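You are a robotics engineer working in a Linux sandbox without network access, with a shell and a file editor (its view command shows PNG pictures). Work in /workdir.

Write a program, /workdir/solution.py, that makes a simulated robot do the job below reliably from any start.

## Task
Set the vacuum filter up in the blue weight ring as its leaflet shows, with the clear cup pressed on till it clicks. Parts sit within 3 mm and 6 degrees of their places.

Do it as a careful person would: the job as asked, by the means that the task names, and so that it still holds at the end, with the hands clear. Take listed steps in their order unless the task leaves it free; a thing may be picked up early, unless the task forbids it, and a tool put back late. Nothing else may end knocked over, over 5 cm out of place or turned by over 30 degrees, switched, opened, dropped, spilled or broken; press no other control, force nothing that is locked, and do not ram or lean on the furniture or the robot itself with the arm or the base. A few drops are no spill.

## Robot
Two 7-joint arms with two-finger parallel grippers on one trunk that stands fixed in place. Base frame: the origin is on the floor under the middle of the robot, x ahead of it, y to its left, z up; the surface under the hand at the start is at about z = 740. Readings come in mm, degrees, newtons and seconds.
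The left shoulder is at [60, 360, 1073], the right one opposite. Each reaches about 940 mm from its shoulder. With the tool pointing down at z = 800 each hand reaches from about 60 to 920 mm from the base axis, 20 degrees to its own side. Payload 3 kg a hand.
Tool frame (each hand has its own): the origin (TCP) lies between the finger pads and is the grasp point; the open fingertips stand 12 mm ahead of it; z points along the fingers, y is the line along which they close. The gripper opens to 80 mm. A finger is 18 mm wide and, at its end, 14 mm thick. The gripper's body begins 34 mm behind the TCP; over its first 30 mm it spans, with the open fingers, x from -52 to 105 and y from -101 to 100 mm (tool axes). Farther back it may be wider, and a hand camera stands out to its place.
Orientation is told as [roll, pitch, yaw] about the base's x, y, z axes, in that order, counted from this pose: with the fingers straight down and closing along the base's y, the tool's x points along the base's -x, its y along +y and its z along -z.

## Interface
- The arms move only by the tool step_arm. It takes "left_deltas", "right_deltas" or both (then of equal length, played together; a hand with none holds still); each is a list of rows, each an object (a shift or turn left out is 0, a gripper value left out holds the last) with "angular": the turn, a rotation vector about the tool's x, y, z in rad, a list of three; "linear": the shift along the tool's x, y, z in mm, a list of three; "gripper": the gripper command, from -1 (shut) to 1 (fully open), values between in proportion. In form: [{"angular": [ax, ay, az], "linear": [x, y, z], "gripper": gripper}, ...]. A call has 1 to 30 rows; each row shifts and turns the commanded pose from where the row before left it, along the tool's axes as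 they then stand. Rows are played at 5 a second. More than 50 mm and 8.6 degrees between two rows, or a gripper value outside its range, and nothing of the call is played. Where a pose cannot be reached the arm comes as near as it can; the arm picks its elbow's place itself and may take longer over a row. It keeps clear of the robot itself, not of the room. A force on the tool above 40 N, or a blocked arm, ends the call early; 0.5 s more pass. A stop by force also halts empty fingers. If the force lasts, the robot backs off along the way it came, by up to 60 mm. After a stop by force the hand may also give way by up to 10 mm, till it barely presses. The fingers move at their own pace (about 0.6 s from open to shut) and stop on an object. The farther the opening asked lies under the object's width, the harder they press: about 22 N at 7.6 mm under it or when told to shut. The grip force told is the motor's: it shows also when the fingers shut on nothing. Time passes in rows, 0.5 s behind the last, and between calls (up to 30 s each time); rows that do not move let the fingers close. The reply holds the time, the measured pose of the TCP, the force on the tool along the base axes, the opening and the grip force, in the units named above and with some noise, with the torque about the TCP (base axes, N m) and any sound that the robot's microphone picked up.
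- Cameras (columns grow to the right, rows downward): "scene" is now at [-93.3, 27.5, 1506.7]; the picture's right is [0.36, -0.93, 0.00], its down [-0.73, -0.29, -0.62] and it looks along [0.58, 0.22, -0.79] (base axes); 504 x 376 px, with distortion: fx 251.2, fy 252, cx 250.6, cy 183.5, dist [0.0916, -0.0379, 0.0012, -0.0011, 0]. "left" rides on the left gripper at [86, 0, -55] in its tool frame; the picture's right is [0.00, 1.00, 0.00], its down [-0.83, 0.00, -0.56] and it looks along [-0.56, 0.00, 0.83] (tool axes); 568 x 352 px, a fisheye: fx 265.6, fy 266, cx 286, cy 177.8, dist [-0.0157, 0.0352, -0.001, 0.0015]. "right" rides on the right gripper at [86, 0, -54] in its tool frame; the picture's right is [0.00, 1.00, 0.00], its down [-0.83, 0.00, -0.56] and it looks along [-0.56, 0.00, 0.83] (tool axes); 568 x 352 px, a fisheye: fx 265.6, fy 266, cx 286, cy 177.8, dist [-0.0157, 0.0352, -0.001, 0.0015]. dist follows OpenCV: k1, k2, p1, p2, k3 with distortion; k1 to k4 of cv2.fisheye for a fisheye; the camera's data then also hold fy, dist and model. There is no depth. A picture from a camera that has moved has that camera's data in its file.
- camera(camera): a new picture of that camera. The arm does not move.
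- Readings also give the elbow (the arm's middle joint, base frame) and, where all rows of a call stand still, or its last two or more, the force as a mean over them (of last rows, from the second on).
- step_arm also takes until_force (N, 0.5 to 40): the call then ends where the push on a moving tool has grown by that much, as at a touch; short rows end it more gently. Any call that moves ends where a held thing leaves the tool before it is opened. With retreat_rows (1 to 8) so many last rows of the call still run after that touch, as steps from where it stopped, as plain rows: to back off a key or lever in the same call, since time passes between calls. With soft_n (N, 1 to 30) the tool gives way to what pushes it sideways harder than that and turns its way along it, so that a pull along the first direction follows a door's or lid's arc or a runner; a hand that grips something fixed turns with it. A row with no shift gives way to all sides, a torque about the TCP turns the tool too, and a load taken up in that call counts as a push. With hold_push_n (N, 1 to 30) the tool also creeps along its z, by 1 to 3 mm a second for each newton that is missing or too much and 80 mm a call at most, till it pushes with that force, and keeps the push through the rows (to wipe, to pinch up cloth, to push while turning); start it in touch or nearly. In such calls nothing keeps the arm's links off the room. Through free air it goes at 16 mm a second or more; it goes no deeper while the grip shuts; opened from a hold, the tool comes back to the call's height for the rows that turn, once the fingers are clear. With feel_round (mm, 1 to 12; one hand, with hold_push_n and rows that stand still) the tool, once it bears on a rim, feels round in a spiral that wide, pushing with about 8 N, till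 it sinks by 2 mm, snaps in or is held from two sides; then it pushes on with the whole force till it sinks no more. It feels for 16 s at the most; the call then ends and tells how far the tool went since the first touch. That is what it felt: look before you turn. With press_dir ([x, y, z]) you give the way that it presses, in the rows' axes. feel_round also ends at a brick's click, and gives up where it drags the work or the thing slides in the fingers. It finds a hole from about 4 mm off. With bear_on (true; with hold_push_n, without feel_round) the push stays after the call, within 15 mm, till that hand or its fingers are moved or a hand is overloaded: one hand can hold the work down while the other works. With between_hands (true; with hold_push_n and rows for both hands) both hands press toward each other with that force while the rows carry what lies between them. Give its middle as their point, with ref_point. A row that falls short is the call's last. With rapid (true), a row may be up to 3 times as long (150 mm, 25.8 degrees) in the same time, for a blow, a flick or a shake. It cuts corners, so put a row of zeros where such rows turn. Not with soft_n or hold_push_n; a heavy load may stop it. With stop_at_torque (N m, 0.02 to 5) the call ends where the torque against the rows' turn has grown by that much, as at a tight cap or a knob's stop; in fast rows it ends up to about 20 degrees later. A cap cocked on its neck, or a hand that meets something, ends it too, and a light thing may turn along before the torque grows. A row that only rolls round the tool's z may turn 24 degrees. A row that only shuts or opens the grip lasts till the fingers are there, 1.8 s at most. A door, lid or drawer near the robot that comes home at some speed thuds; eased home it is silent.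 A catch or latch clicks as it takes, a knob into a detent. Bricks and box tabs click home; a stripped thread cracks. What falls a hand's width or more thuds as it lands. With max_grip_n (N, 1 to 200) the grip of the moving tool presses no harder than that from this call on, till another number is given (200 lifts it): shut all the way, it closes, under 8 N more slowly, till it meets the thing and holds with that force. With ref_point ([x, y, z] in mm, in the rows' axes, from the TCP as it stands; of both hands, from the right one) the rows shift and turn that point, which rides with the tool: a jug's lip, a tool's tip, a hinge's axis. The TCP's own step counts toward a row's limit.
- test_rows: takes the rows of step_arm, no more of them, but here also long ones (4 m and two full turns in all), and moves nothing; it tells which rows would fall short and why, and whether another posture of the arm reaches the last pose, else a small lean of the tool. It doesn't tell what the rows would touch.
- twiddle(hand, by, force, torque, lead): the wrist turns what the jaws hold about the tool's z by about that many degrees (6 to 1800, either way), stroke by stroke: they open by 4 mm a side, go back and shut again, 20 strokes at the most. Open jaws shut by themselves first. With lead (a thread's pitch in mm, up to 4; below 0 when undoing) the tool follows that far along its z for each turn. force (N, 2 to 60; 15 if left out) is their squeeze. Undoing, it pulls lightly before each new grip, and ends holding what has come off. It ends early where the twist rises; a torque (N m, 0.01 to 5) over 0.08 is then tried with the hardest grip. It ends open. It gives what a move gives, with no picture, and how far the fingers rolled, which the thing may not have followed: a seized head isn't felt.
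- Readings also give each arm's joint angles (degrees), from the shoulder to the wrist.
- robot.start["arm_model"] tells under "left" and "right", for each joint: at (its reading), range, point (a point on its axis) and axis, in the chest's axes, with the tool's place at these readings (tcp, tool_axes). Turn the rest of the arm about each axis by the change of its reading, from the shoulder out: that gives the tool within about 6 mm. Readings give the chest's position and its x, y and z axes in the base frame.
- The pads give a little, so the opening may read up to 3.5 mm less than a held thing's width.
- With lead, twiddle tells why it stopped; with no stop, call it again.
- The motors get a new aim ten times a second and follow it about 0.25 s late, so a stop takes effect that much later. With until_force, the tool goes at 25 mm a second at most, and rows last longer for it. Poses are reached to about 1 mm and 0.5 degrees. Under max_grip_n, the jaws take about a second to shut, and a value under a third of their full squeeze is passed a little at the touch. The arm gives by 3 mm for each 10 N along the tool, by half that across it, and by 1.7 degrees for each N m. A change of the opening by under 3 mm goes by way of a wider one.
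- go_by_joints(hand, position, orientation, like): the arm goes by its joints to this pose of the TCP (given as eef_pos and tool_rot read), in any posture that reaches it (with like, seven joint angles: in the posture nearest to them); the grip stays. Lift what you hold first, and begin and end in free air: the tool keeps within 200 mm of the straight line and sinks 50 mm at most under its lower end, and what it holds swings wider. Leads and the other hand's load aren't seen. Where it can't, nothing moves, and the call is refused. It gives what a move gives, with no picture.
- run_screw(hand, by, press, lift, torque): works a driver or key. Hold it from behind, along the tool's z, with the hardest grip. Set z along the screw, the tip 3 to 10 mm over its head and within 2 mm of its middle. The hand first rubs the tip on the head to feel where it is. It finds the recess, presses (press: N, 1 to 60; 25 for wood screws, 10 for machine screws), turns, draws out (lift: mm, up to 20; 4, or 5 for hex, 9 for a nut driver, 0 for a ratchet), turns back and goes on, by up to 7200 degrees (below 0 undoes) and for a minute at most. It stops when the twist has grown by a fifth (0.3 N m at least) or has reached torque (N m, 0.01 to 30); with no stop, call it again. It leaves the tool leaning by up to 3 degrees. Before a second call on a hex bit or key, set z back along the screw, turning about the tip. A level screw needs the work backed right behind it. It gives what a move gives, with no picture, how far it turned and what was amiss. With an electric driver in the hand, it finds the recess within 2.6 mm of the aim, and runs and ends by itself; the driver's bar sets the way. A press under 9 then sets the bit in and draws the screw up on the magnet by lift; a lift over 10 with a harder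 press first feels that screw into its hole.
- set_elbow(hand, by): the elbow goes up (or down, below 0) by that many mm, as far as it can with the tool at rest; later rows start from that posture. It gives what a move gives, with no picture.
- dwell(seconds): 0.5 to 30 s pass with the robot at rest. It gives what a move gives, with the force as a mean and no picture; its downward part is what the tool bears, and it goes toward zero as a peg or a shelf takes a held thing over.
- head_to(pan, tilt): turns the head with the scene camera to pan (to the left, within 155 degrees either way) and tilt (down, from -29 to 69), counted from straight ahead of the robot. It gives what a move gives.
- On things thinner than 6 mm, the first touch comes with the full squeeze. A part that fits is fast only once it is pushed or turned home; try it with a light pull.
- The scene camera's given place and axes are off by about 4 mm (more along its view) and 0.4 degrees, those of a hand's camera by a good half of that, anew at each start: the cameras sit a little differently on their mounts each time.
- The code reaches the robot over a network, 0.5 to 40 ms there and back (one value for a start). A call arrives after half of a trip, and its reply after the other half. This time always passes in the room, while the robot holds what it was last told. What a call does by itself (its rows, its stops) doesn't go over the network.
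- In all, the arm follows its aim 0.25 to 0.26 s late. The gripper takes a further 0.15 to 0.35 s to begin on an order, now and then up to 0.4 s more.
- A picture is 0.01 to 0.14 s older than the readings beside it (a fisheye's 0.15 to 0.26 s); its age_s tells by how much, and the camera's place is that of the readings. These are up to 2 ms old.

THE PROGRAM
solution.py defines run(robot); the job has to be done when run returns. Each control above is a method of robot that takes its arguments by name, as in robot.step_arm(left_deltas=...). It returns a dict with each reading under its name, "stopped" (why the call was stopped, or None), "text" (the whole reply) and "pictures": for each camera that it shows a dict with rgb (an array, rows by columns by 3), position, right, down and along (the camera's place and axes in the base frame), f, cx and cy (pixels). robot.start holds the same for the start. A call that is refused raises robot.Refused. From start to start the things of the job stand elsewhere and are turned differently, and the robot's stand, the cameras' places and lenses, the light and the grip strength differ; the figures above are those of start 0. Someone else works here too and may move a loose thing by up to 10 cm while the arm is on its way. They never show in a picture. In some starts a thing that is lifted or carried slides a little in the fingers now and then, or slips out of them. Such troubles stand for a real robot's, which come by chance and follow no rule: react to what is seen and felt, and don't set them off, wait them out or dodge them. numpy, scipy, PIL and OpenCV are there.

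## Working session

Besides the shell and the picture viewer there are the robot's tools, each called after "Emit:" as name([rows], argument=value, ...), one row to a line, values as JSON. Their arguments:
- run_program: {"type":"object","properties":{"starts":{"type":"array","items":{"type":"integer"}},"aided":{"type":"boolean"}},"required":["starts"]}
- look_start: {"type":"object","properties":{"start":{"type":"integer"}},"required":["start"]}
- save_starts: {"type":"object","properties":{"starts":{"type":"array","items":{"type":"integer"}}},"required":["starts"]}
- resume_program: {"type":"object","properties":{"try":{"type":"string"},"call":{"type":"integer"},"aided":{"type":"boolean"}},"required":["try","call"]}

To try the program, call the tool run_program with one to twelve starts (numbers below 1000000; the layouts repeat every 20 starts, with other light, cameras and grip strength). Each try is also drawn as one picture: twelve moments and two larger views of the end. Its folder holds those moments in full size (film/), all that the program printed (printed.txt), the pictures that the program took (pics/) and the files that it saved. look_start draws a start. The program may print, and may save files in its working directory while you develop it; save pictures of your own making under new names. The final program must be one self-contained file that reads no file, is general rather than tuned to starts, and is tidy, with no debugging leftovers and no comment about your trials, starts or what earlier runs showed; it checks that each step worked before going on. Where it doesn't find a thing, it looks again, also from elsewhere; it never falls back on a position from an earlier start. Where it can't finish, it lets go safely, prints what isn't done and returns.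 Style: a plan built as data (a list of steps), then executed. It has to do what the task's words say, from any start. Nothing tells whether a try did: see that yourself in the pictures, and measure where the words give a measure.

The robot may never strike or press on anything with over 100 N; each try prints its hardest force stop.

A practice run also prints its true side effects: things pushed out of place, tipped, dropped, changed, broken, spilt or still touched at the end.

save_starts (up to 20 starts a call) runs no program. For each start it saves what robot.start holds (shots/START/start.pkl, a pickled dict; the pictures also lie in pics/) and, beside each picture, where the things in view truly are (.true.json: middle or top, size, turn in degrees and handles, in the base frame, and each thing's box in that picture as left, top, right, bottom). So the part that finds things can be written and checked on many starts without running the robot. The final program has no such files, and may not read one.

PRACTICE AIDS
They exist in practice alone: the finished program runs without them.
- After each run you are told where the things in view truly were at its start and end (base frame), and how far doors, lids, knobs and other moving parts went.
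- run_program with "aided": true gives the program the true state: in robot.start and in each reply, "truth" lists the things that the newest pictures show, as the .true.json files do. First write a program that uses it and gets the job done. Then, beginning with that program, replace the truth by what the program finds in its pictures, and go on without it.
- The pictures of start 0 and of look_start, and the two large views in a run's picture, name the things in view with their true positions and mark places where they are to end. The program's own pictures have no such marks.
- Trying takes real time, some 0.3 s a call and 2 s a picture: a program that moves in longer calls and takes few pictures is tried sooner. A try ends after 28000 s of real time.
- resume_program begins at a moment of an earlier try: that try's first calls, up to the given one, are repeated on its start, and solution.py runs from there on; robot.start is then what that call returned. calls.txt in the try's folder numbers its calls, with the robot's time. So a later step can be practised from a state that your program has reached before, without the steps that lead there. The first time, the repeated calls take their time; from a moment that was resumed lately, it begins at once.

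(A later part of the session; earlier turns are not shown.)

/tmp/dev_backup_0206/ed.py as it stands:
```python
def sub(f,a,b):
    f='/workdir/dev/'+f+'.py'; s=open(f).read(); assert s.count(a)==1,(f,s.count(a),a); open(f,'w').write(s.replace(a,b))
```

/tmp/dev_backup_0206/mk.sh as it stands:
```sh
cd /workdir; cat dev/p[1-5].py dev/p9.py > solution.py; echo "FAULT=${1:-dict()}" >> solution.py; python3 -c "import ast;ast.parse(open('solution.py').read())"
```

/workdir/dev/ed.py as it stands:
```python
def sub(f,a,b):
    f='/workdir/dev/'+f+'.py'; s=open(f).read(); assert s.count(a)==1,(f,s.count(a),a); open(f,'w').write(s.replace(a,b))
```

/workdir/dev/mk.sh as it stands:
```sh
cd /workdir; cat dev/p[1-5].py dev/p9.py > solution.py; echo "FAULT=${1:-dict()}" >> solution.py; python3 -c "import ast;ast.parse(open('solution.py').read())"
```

```bash
cd /workdir; grep -h -B1 'no longer' runs/03[0-7]_*/notes.txt | grep -E ' look | target ' | sed -E 's/.*(look|target) +([a-z ]+) sup ([0-9.]+)\/([0-9]+).*/\1 \2 \3/' | sort | awk '{k=$1" "$2; v[k]=v[k]" "$NF} END{for(k in v) print k,v[k]}'; echo; grep -h ' look ' runs/03[0-7]_*/notes.txt | sed -E 's/.*look +([a-z ]+) sup ([0-9.]+)\/([0-9]+).*/\2 \1/' | sort -n | awk '{k=$2; if(n[k]++<16) v[k]=v[k]" "$1} END{for(k in v) print k,v[k]}'
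```

```text
look flask  0.01 0.05 0.05 0.05 0.05 0.06 0.09
look filter  0.36
look lid  0.01
look bung  0.00 0.05 0.23 0.53 0.54
look cup  0.04 0.05 0.12
look sieve  0.32 0.50 0.50 0.53

sieve  0.32 0.50 0.50 0.53 0.56 0.65 0.75 0.75 0.76 0.79 0.80 0.82 0.82 0.82 0.82 0.83
bung  0.00 0.05 0.23 0.53 0.54 0.57 0.71 0.73 0.73 0.75 0.75 0.78 0.81 0.86 0.86 0.88
funnel  0.58 0.58 0.63 0.68 0.69 0.69 0.70 0.71 0.71 0.71 0.73 0.73 0.74 0.75 0.76 0.76
flask  0.01 0.05 0.05 0.05 0.05 0.06 0.09 0.42 0.45 0.45 0.45 0.48 0.48 0.49 0.49 0.54
lid  0.01 0.67 0.70 0.72 0.74 0.74 0.75 0.75 0.76 0.76 0.77 0.77 0.78 0.78 0.78 0.78
cup  0.04 0.05 0.12 0.53 0.56 0.62 0.67 0.71 0.71 0.72 0.72 0.73 0.73 0.76 0.78 0.79
filter  0.36 0.56 0.57 0.73 0.74 0.75 0.75 0.76 0.78 0.78 0.80 0.80 0.81 0.81 0.81 0.83
```

```bash
cd /workdir/dev; python3 - <<'E'
from ed import sub
sub('p1',"tilts=(0, 60, 90, 180), tips=(26, 80, 111))","tilts=(0, 60, 90, 180), tips=(26, 80, 111), sure=0.45)")
E
sh mk.sh "dict(drop={'flask':.45,'bung':.45,'funnel base':.45,'sieve':.25,'filter disc':.25,'cup':.45,'lid':.45},where=(0.1,0.95),seed=7)"
```

```text
(no output)
```

Emit:
run_program(starts=[135,140,141,143,146,148,149], aided=true)

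```text
start 135: the program ran to its end; ended at 1376 s after 680 calls; force stops 0; side effects: none; picture: runs/042_start135/film.png
truly, at the start (base frame, mm): flask weight ring middle [372.0, 24.0, 753.0], turned 88.0 degrees; side-arm flask middle [537.0, 244.0, 792.0], turned -87.0 degrees; rubber bung middle [607.0, -58.0, 751.0], turned -176.0 degrees; funnel base middle [510.0, -132.0, 776.0], turned -91.0 degrees; sieve plate middle [432.0, -130.0, 792.0], turned -91.0 degrees; filter disc middle [357.0, -129.0, 793.0], turned -91.0 degrees; funnel lid middle [399.0, 145.0, 753.0], turned 48.0 degrees; funnel cup middle [524.0, 36.0, 774.0], turned -22.0 degrees; pump vane middle [522.0, 380.0, 771.0], turned -90.0 degrees; pump vane middle [475.0, 380.0, 771.0], turned -90.0 degrees; slotted rotor middle [574.0, 380.0, 782.0], turned -90.0 degrees; rotor stand middle [500.0, 380.0, 753.0], turned -90.0 degrees; exhaust poppet middle [426.0, 380.0, 757.0], turned -90.0 degrees; shipping label middle [515.0, -350.0, 815.0], turned -90.0 degrees; label feeder middle [541.0, -350.0, 777.0], turned -90.0 degrees; drive coupling middle [395.0, 490.0, 750.0], turned -90.0 degrees
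truly, at the end (base frame, mm): flask weight ring middle [372.0, 24.0, 753.0], turned 88.0 degrees; side-arm flask middle [369.0, 24.0, 800.0], turned -177.0 degrees; rubber bung middle [372.0, 24.0, 849.0], turned -109.0 degrees; funnel base middle [372.0, 24.0, 861.0], turned -91.0 degrees; sieve plate middle [373.0, 24.0, 886.0], turned -101.0 degrees; filter disc middle [374.0, -27.0, 769.0], turned 86.0 degrees; funnel lid middle [399.0, 145.0, 753.0], turned 48.0 degrees; funnel cup middle [524.0, 36.0, 774.0], turned -22.0 degrees; exhaust cap middle [330.0, 510.0, 755.0], turned -90.0 degrees; drive coupling middle [395.0, 490.0, 750.0], turned -90.0 degrees; shipping label middle [515.0, -350.0, 815.0], turned -90.0 degrees; brass thumb nut middle [395.0, 555.0, 748.0], turned -90.0 degrees; brown carton left wall middle [415.0, -545.0, 748.0], turned to 2.0 degrees (shut 90.0, open 0.0); brown carton left bottom flap middle [328.0, -545.0, 748.0], turned to 0.0 degrees (shut 90.0, open 0.0); heads jar middle [390.0, -385.0, 761.0], turned -90.0 degrees; inlet strainer middle [330.0, 590.0, 752.0], turned -90.0 degrees
truly, parts that move: brown carton left wall turns from 90 (shut) to 0 (open) degrees: 2 at the start, 2 to 2 on the way, 2 at the end; brown carton left bottom flap turns from 90 (shut) to 0 (open) degrees: 0 at the start, 0 to 0 on the way, 0 at the end; brown carton front bottom flap turns from 90 (shut) to 0 (open) degrees: 0 at the start, 0 to 0 on the way, 0 at the end; brown carton left top flap turns from 90 (shut) to 0 (open) degrees: 0 at the start, 0 to 0 on the way, 0 at the end; brown carton front top flap turns from 90 (shut) to 0 (open) degrees: 0 at the start, 0 to 0 on the way, 0 at the end
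Setback: the left hand has lost what it held
Setback: the right hand has lost what it held
Setback: the right hand has lost what it held
Setback: the right hand has lost what it held
Setback: the left hand has lost what it held
Setback: no hand gets at the filter disc
Setback: no hand gets at the filter disc
Setback: no hand gets at the filter disc
Setback: no hand gets at the filter disc
Not in place: filter disc, cup, lid

start 140: the program ran to its end; ended at 2036 s after 904 calls; force stops 0; side effects: none; picture: runs/042_start140/film.png
truly, at the start (base frame, mm): flask weight ring middle [508.0, 156.0, 753.0], turned -25.0 degrees; side-arm flask middle [679.0, 49.0, 792.0], turned -92.0 degrees; rubber bung middle [430.0, 353.0, 751.0], turned -78.0 degrees; funnel base middle [625.0, -52.0, 776.0], turned -91.0 degrees; sieve plate middle [547.0, -50.0, 792.0], turned -91.0 degrees; filter disc middle [472.0, -49.0, 793.0], turned -91.0 degrees; funnel lid middle [366.0, 199.0, 753.0], turned 107.0 degrees; funnel cup middle [653.0, 155.0, 774.0], turned 59.0 degrees; exhaust poppet middle [526.0, 430.0, 757.0], turned -90.0 degrees; pump vane middle [575.0, 430.0, 771.0], turned -90.0 degrees; pump vane middle [622.0, 430.0, 771.0], turned -90.0 degrees; rotor stand middle [600.0, 430.0, 753.0], turned -90.0 degrees; drive coupling middle [495.0, 540.0, 750.0], turned -90.0 degrees; slotted rotor middle [674.0, 430.0, 782.0], turned -90.0 degrees; exhaust cap middle [430.0, 560.0, 755.0], turned -90.0 degrees; funnel stand middle [547.0, -50.0, 765.0], turned -91.0 degrees
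truly, at the end (base frame, mm): flask weight ring middle [508.0, 156.0, 753.0], turned -25.0 degrees; side-arm flask middle [508.0, 155.0, 800.0], turned -93.0 degrees; rubber bung middle [508.0, 157.0, 849.0], turned -87.0 degrees; funnel base middle [508.0, 157.0, 861.0], turned -82.0 degrees; filter disc middle [508.0, 156.0, 891.0], turned -82.0 degrees; funnel lid middle [422.0, 184.0, 755.0], turned 36.0 degrees; funnel cup middle [508.0, 157.0, 916.0], turned 29.0 degrees; exhaust cap middle [430.0, 560.0, 755.0], turned -90.0 degrees; brown carton left bottom flap middle [428.0, -495.0, 748.0], turned to 0.0 degrees (shut 90.0, open 0.0); brown carton front bottom flap middle [424.0, -525.0, 742.0], turned to 0.0 degrees (shut 90.0, open 0.0); drive coupling middle [495.0, 540.0, 750.0], turned -90.0 degrees; brown carton left wall middle [515.0, -495.0, 748.0], turned to 2.0 degrees (shut 90.0, open 0.0); exhaust poppet middle [526.0, 430.0, 757.0], turned -90.0 degrees; inlet strainer middle [430.0, 640.0, 752.0], turned -90.0 degrees; brass thumb nut middle [495.0, 605.0, 748.0], turned -90.0 degrees; pump vane middle [575.0, 430.0, 771.0], turned -90.0 degrees
truly, parts that move: brown carton left bottom flap turns from 90 (shut) to 0 (open) degrees: 0 at the start, 0 to 0 on the way, 0 at the end; brown carton front bottom flap turns from 90 (shut) to 0 (open) degrees: 0 at the start, 0 to 0 on the way, 0 at the end; brown carton left wall turns from 90 (shut) to 0 (open) degrees: 2 at the start, 2 to 2 on the way, 2 at the end; brown carton back bottom flap turns from 90 (shut) to 0 (open) degrees: 0 at the start, 0 to 0 on the way, 0 at the end; brown carton back wall turns from 90 (shut) to 0 (open) degrees: 178 at the start, 178 to 178 on the way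, 178 at the end
Setback: the left hand has lost what it held
Setback: the right hand has lost what it held
Setback: the lid is not to be found
Setback: the lid is not to be found
Setback: the lid is not to be found
Setback: the lid is not to be found
Not in place: lid

start 141: the program ran to its end; ended at 2290 s after 985 calls; force stops 0; side effects: vf lid on the floor; picture: runs/042_start141/film.png
truly, at the start (base frame, mm): flask weight ring middle [515.0, -54.0, 753.0], turned 176.0 degrees; side-arm flask middle [415.0, 103.0, 792.0], turned -68.0 degrees; rubber bung middle [311.0, -136.0, 751.0], turned 44.0 degrees; funnel base middle [589.0, -205.0, 776.0], turned -73.0 degrees; sieve plate middle [515.0, -228.0, 792.0], turned -73.0 degrees; filter disc middle [443.0, -251.0, 793.0], turned -73.0 degrees; funnel lid middle [340.0, 205.0, 753.0], turned 132.0 degrees; funnel cup middle [332.0, -44.0, 774.0], turned -104.0 degrees; slotted rotor middle [574.0, 280.0, 782.0], turned -90.0 degrees; pump vane middle [522.0, 280.0, 771.0], turned -90.0 degrees; funnel stand middle [515.0, -228.0, 765.0], turned -73.0 degrees; vacuum filter leaflet middle [777.0, -33.0, 873.0], turned -87.0 degrees; tails jar middle [420.0, -325.0, 761.0], turned -90.0 degrees; pump vane middle [475.0, 280.0, 771.0], turned -90.0 degrees; rotor stand middle [500.0, 280.0, 753.0], turned -90.0 degrees; shipping label middle [515.0, -450.0, 815.0], turned -90.0 degrees
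truly, at the end (base frame, mm): flask weight ring middle [515.0, -54.0, 753.0], turned 176.0 degrees; side-arm flask middle [515.0, -57.0, 800.0], turned -78.0 degrees; rubber bung middle [514.0, -54.0, 849.0], turned 55.0 degrees; funnel base middle [514.0, -53.0, 861.0], turned -63.0 degrees; filter disc middle [514.0, -52.0, 891.0], turned -110.0 degrees; funnel cup middle [514.0, -53.0, 916.0], turned -114.0 degrees; shipping label middle [515.0, -450.0, 815.0], turned -90.0 degrees; heads jar middle [390.0, -485.0, 761.0], turned -90.0 degrees; main jar middle [390.0, -405.0, 761.0], turned -90.0 degrees; brass thumb nut middle [395.0, 515.0, 748.0], turned -90.0 degrees; inlet strainer middle [330.0, 490.0, 752.0], turned -90.0 degrees; brass thumb nut middle [395.0, 455.0, 748.0], turned -90.0 degrees; exhaust cap middle [330.0, 410.0, 755.0], turned -90.0 degrees; cold pack middle [305.0, -440.0, 751.0], turned -90.0 degrees; label feeder middle [541.0, -450.0, 777.0], turned -90.0 degrees; pump block middle [490.0, 470.0, 775.0], turned -90.0 degrees
truly, parts that move: brown carton left wall turns from 90 (shut) to 0 (open) degrees: 2 at the start, 2 to 2 on the way, 2 at the end; brown carton left bottom flap turns from 90 (shut) to 0 (open) degrees: 0 at the start, 0 to 0 on the way, 0 at the end; brown carton left top flap turns from 90 (shut) to 0 (open) degrees: 0 at the start, 0 to 0 on the way, 0 at the end
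Setback: the right hand has lost what it held
Setback: the right hand has lost what it held
Setback: the lid is not to be found
Setback: the lid is not to be found
Setback: the lid is not to be found
Setback: the lid is not to be found
Not in place: lid

start 143: the program ran to its end; ended at 737 s after 437 calls; force stops 0; side effects: none; picture: runs/042_start143/film.png
truly, at the start (base frame, mm): flask weight ring middle [542.0, -41.0, 753.0], turned -71.0 degrees; side-arm flask middle [427.0, 104.0, 792.0], turned 29.0 degrees; rubber bung middle [421.0, -87.0, 751.0], turned -22.0 degrees; funnel base middle [592.0, -214.0, 776.0], turned -98.0 degrees; sieve plate middle [515.0, -203.0, 792.0], turned -98.0 degrees; filter disc middle [441.0, -193.0, 793.0], turned -98.0 degrees; funnel lid middle [320.0, 135.0, 753.0], turned -162.0 degrees; funnel cup middle [318.0, -93.0, 774.0], turned 64.0 degrees; shipping label middle [515.0, -450.0, 815.0], turned -90.0 degrees; tails jar middle [420.0, -325.0, 761.0], turned -90.0 degrees; label feeder middle [541.0, -450.0, 777.0], turned -90.0 degrees; funnel stand middle [515.0, -203.0, 765.0], turned -98.0 degrees; slotted rotor middle [574.0, 280.0, 782.0], turned -90.0 degrees; pump vane middle [522.0, 280.0, 771.0], turned -90.0 degrees; main jar middle [390.0, -405.0, 761.0], turned -90.0 degrees; pump vane middle [475.0, 280.0, 771.0], turned -90.0 degrees
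truly, at the end (base frame, mm): flask weight ring middle [542.0, -41.0, 753.0], turned -71.0 degrees; side-arm flask middle [545.0, -41.0, 800.0], turned 19.0 degrees; rubber bung middle [542.0, -41.0, 849.0], turned -31.0 degrees; funnel base middle [542.0, -41.0, 861.0], turned -88.0 degrees; sieve plate middle [542.0, -41.0, 886.0], turned -88.0 degrees; filter disc middle [542.0, -42.0, 891.0], turned -88.0 degrees; funnel lid middle [542.0, -41.0, 956.0], turned -169.0 degrees; funnel cup middle [542.0, -41.0, 916.0], turned 67.0 degrees; shipping label middle [515.0, -450.0, 815.0], turned -90.0 degrees; heads jar middle [390.0, -485.0, 761.0], turned -90.0 degrees; inlet strainer middle [330.0, 490.0, 752.0], turned -90.0 degrees; brass thumb nut middle [395.0, 515.0, 748.0], turned -90.0 degrees; main jar middle [390.0, -405.0, 761.0], turned -90.0 degrees; brass thumb nut middle [395.0, 455.0, 748.0], turned -90.0 degrees; exhaust cap middle [330.0, 410.0, 755.0], turned -90.0 degrees; cold pack middle [305.0, -440.0, 751.0], turned -90.0 degrees
truly, parts that move: brown carton left wall turns from 90 (shut) to 0 (open) degrees: 2 at the start, 2 to 2 on the way, 2 at the end; brown carton left bottom flap turns from 90 (shut) to 0 (open) degrees: 0 at the start, 0 to 0 on the way, 0 at the end
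Setback: the flask is no longer where it was
Setback: the left hand has lost what it held
Setback: the right hand has lost what it held
The vacuum filter is set up.

start 146: the program ran to its end; ended at 740 s after 460 calls; force stops 0; side effects: none; picture: runs/042_start146/film.png
truly, at the start (base frame, mm): flask weight ring middle [615.0, -116.0, 753.0], turned -98.0 degrees; side-arm flask middle [491.0, -196.0, 792.0], turned 82.0 degrees; rubber bung middle [735.0, -180.0, 751.0], turned 161.0 degrees; funnel base middle [753.0, -293.0, 776.0], turned -96.0 degrees; sieve plate middle [676.0, -284.0, 792.0], turned -96.0 degrees; filter disc middle [601.0, -275.0, 793.0], turned -96.0 degrees; funnel lid middle [533.0, 54.0, 753.0], turned -136.0 degrees; funnel cup middle [747.0, -18.0, 774.0], turned -97.0 degrees; pump vane middle [672.0, 230.0, 771.0], turned -90.0 degrees; pump vane middle [625.0, 230.0, 771.0], turned -90.0 degrees; slotted rotor middle [724.0, 230.0, 782.0], turned -90.0 degrees; tails jar middle [570.0, -375.0, 761.0], turned -90.0 degrees; exhaust poppet middle [576.0, 230.0, 757.0], turned -90.0 degrees; rotor stand middle [650.0, 230.0, 753.0], turned -90.0 degrees; main jar middle [540.0, -455.0, 761.0], turned -90.0 degrees; shipping label middle [665.0, -500.0, 815.0], turned -90.0 degrees
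truly, at the end (base frame, mm): flask weight ring middle [615.0, -116.0, 753.0], turned -98.0 degrees; side-arm flask middle [616.0, -114.0, 800.0], turned 82.0 degrees; rubber bung middle [616.0, -116.0, 849.0], turned 157.0 degrees; funnel base middle [616.0, -116.0, 861.0], turned -86.0 degrees; filter disc middle [616.0, -115.0, 891.0], turned -104.0 degrees; funnel lid middle [615.0, -116.0, 956.0], turned -145.0 degrees; funnel cup middle [616.0, -116.0, 916.0], turned -96.0 degrees; cold pack middle [455.0, -490.0, 751.0], turned -90.0 degrees; inlet strainer middle [480.0, 440.0, 752.0], turned -90.0 degrees; heads jar middle [540.0, -535.0, 761.0], turned -90.0 degrees; main jar middle [540.0, -455.0, 761.0], turned -90.0 degrees; exhaust cap middle [480.0, 360.0, 755.0], turned -90.0 degrees; brass thumb nut middle [545.0, 465.0, 748.0], turned -90.0 degrees; stator cover middle [520.0, 580.0, 750.0], turned -90.0 degrees; brass thumb nut middle [545.0, 405.0, 748.0], turned -90.0 degrees; shipping label middle [665.0, -500.0, 815.0], turned -90.0 degrees
truly, parts that move: brown carton left bottom flap turns from 90 (shut) to 0 (open) degrees: 0 at the start, 0 to 0 on the way, 0 at the end; brown carton front bottom flap turns from 90 (shut) to 0 (open) degrees: 0 at the start, 0 to 0 on the way, 0 at the end
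Setback: the right hand has lost what it held
Setback: the bung is no longer where it was
Setback: the right hand has lost what it held
The vacuum filter is set up.

start 148: the program ran to its end; ended at 727 s after 459 calls; force stops 0; side effects: none; picture: runs/042_start148/film.png
truly, at the start (base frame, mm): flask weight ring middle [489.0, -50.0, 753.0], turned 165.0 degrees; side-arm flask middle [662.0, 4.0, 792.0], turned -168.0 degrees; rubber bung middle [731.0, -183.0, 751.0], turned -4.0 degrees; funnel base middle [661.0, -251.0, 776.0], turned -103.0 degrees; sieve plate middle [585.0, -233.0, 792.0], turned -103.0 degrees; filter disc middle [512.0, -216.0, 793.0], turned -103.0 degrees; funnel lid middle [512.0, 112.0, 753.0], turned -44.0 degrees; funnel cup middle [613.0, 139.0, 774.0], turned 76.0 degrees; tails jar middle [570.0, -325.0, 761.0], turned -90.0 degrees; funnel stand middle [585.0, -233.0, 765.0], turned -103.0 degrees; main jar middle [540.0, -405.0, 761.0], turned -90.0 degrees; cold pack middle [455.0, -440.0, 751.0], turned -90.0 degrees; exhaust poppet middle [576.0, 280.0, 757.0], turned -90.0 degrees; pump vane middle [625.0, 280.0, 771.0], turned -90.0 degrees; shipping label middle [665.0, -450.0, 815.0], turned -90.0 degrees; heads jar middle [540.0, -485.0, 761.0], turned -90.0 degrees
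truly, at the end (base frame, mm): flask weight ring middle [489.0, -50.0, 753.0], turned 165.0 degrees; side-arm flask middle [487.0, -50.0, 800.0], turned -178.0 degrees; rubber bung middle [489.0, -50.0, 849.0], turned -28.0 degrees; funnel base middle [490.0, -50.0, 861.0], turned -94.0 degrees; filter disc middle [490.0, -50.0, 891.0], turned -82.0 degrees; funnel lid middle [489.0, -50.0, 956.0], turned -44.0 degrees; funnel cup middle [490.0, -50.0, 916.0], turned 87.0 degrees; inlet strainer middle [480.0, 490.0, 752.0], turned -90.0 degrees; cold pack middle [455.0, -440.0, 751.0], turned -90.0 degrees; exhaust cap middle [480.0, 410.0, 755.0], turned -90.0 degrees; heads jar middle [540.0, -485.0, 761.0], turned -90.0 degrees; brass thumb nut middle [545.0, 515.0, 748.0], turned -90.0 degrees; main jar middle [540.0, -405.0, 761.0], turned -90.0 degrees; brass thumb nut middle [545.0, 455.0, 748.0], turned -90.0 degrees; brown carton left bottom flap middle [478.0, -645.0, 748.0], turned to 0.0 degrees (shut 90.0, open 0.0); drive coupling middle [545.0, 390.0, 750.0], turned -90.0 degrees
truly, parts that move: brown carton left bottom flap turns from 90 (shut) to 0 (open) degrees: 0 at the start, 0 to 0 on the way, 0 at the end; brown carton front bottom flap turns from 90 (shut) to 0 (open) degrees: 0 at the start, 0 to 0 on the way, 0 at the end; brown carton left wall turns from 90 (shut) to 0 (open) degrees: 2 at the start, 2 to 2 on the way, 2 at the end
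Setback: the bung is no longer where it was
Setback: the right hand has lost what it held
Setback: the left hand has lost what it held
The vacuum filter is set up.

start 149: the program ran to its end; ended at 373 s after 230 calls; force stops 0; side effects: none; picture: runs/042_start149/film.png
truly, at the start (base frame, mm): flask weight ring middle [570.0, 90.0, 753.0], turned -101.0 degrees; side-arm flask middle [731.0, 106.0, 792.0], turned -130.0 degrees; rubber bung middle [384.0, 271.0, 751.0], turned 166.0 degrees; funnel base middle [591.0, -61.0, 776.0], turned -61.0 degrees; sieve plate middle [523.0, -98.0, 792.0], turned -61.0 degrees; filter disc middle [457.0, -134.0, 793.0], turned -61.0 degrees; funnel lid middle [474.0, 259.0, 753.0], turned 150.0 degrees; funnel cup middle [441.0, 146.0, 774.0], turned -54.0 degrees; funnel stand middle [523.0, -98.0, 765.0], turned -61.0 degrees; exhaust poppet middle [526.0, 380.0, 757.0], turned -90.0 degrees; pump vane middle [575.0, 380.0, 771.0], turned -90.0 degrees; exhaust cap middle [430.0, 510.0, 755.0], turned -90.0 degrees; tails jar middle [520.0, -225.0, 761.0], turned -90.0 degrees; drive coupling middle [495.0, 490.0, 750.0], turned -90.0 degrees; pump vane middle [622.0, 380.0, 771.0], turned -90.0 degrees; rotor stand middle [600.0, 380.0, 753.0], turned -90.0 degrees
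truly, at the end (base frame, mm): flask weight ring middle [570.0, 90.0, 753.0], turned -101.0 degrees; side-arm flask middle [569.0, 89.0, 800.0], turned -130.0 degrees; rubber bung middle [571.0, 90.0, 849.0], turned 167.0 degrees; funnel base middle [585.0, 17.0, 758.0], turned -14.0 degrees; sieve plate middle [523.0, -98.0, 792.0], turned -61.0 degrees; filter disc middle [457.0, -134.0, 793.0], turned -61.0 degrees; funnel lid middle [474.0, 259.0, 753.0], turned 150.0 degrees; funnel cup middle [441.0, 146.0, 774.0], turned -54.0 degrees; exhaust cap middle [430.0, 510.0, 755.0], turned -90.0 degrees; brown carton left bottom flap middle [428.0, -545.0, 748.0], turned to 0.0 degrees (shut 90.0, open 0.0); inlet strainer middle [430.0, 590.0, 752.0], turned -90.0 degrees; drive coupling middle [495.0, 490.0, 750.0], turned -90.0 degrees; brown carton front bottom flap middle [424.0, -575.0, 742.0], turned to 0.0 degrees (shut 90.0, open 0.0); brass thumb nut middle [495.0, 555.0, 748.0], turned -90.0 degrees; heads jar middle [490.0, -385.0, 761.0], turned -90.0 degrees; brown carton left wall middle [515.0, -545.0, 748.0], turned to 2.0 degrees (shut 90.0, open 0.0)
truly, parts that move: brown carton left bottom flap turns from 90 (shut) to 0 (open) degrees: 0 at the start, 0 to 0 on the way, 0 at the end; brown carton front bottom flap turns from 90 (shut) to 0 (open) degrees: 0 at the start, 0 to 0 on the way, 0 at the end; brown carton left wall turns from 90 (shut) to 0 (open) degrees: 2 at the start, 2 to 2 on the way, 2 at the end
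Setback: the left hand has lost what it held
Setback: no hand gets at the funnel base
Setback: no hand gets at the funnel base
Setback: no hand gets at the funnel base
Setback: no hand gets at the funnel base
Not in place: funnel base, sieve, filter disc, cup, lid
```

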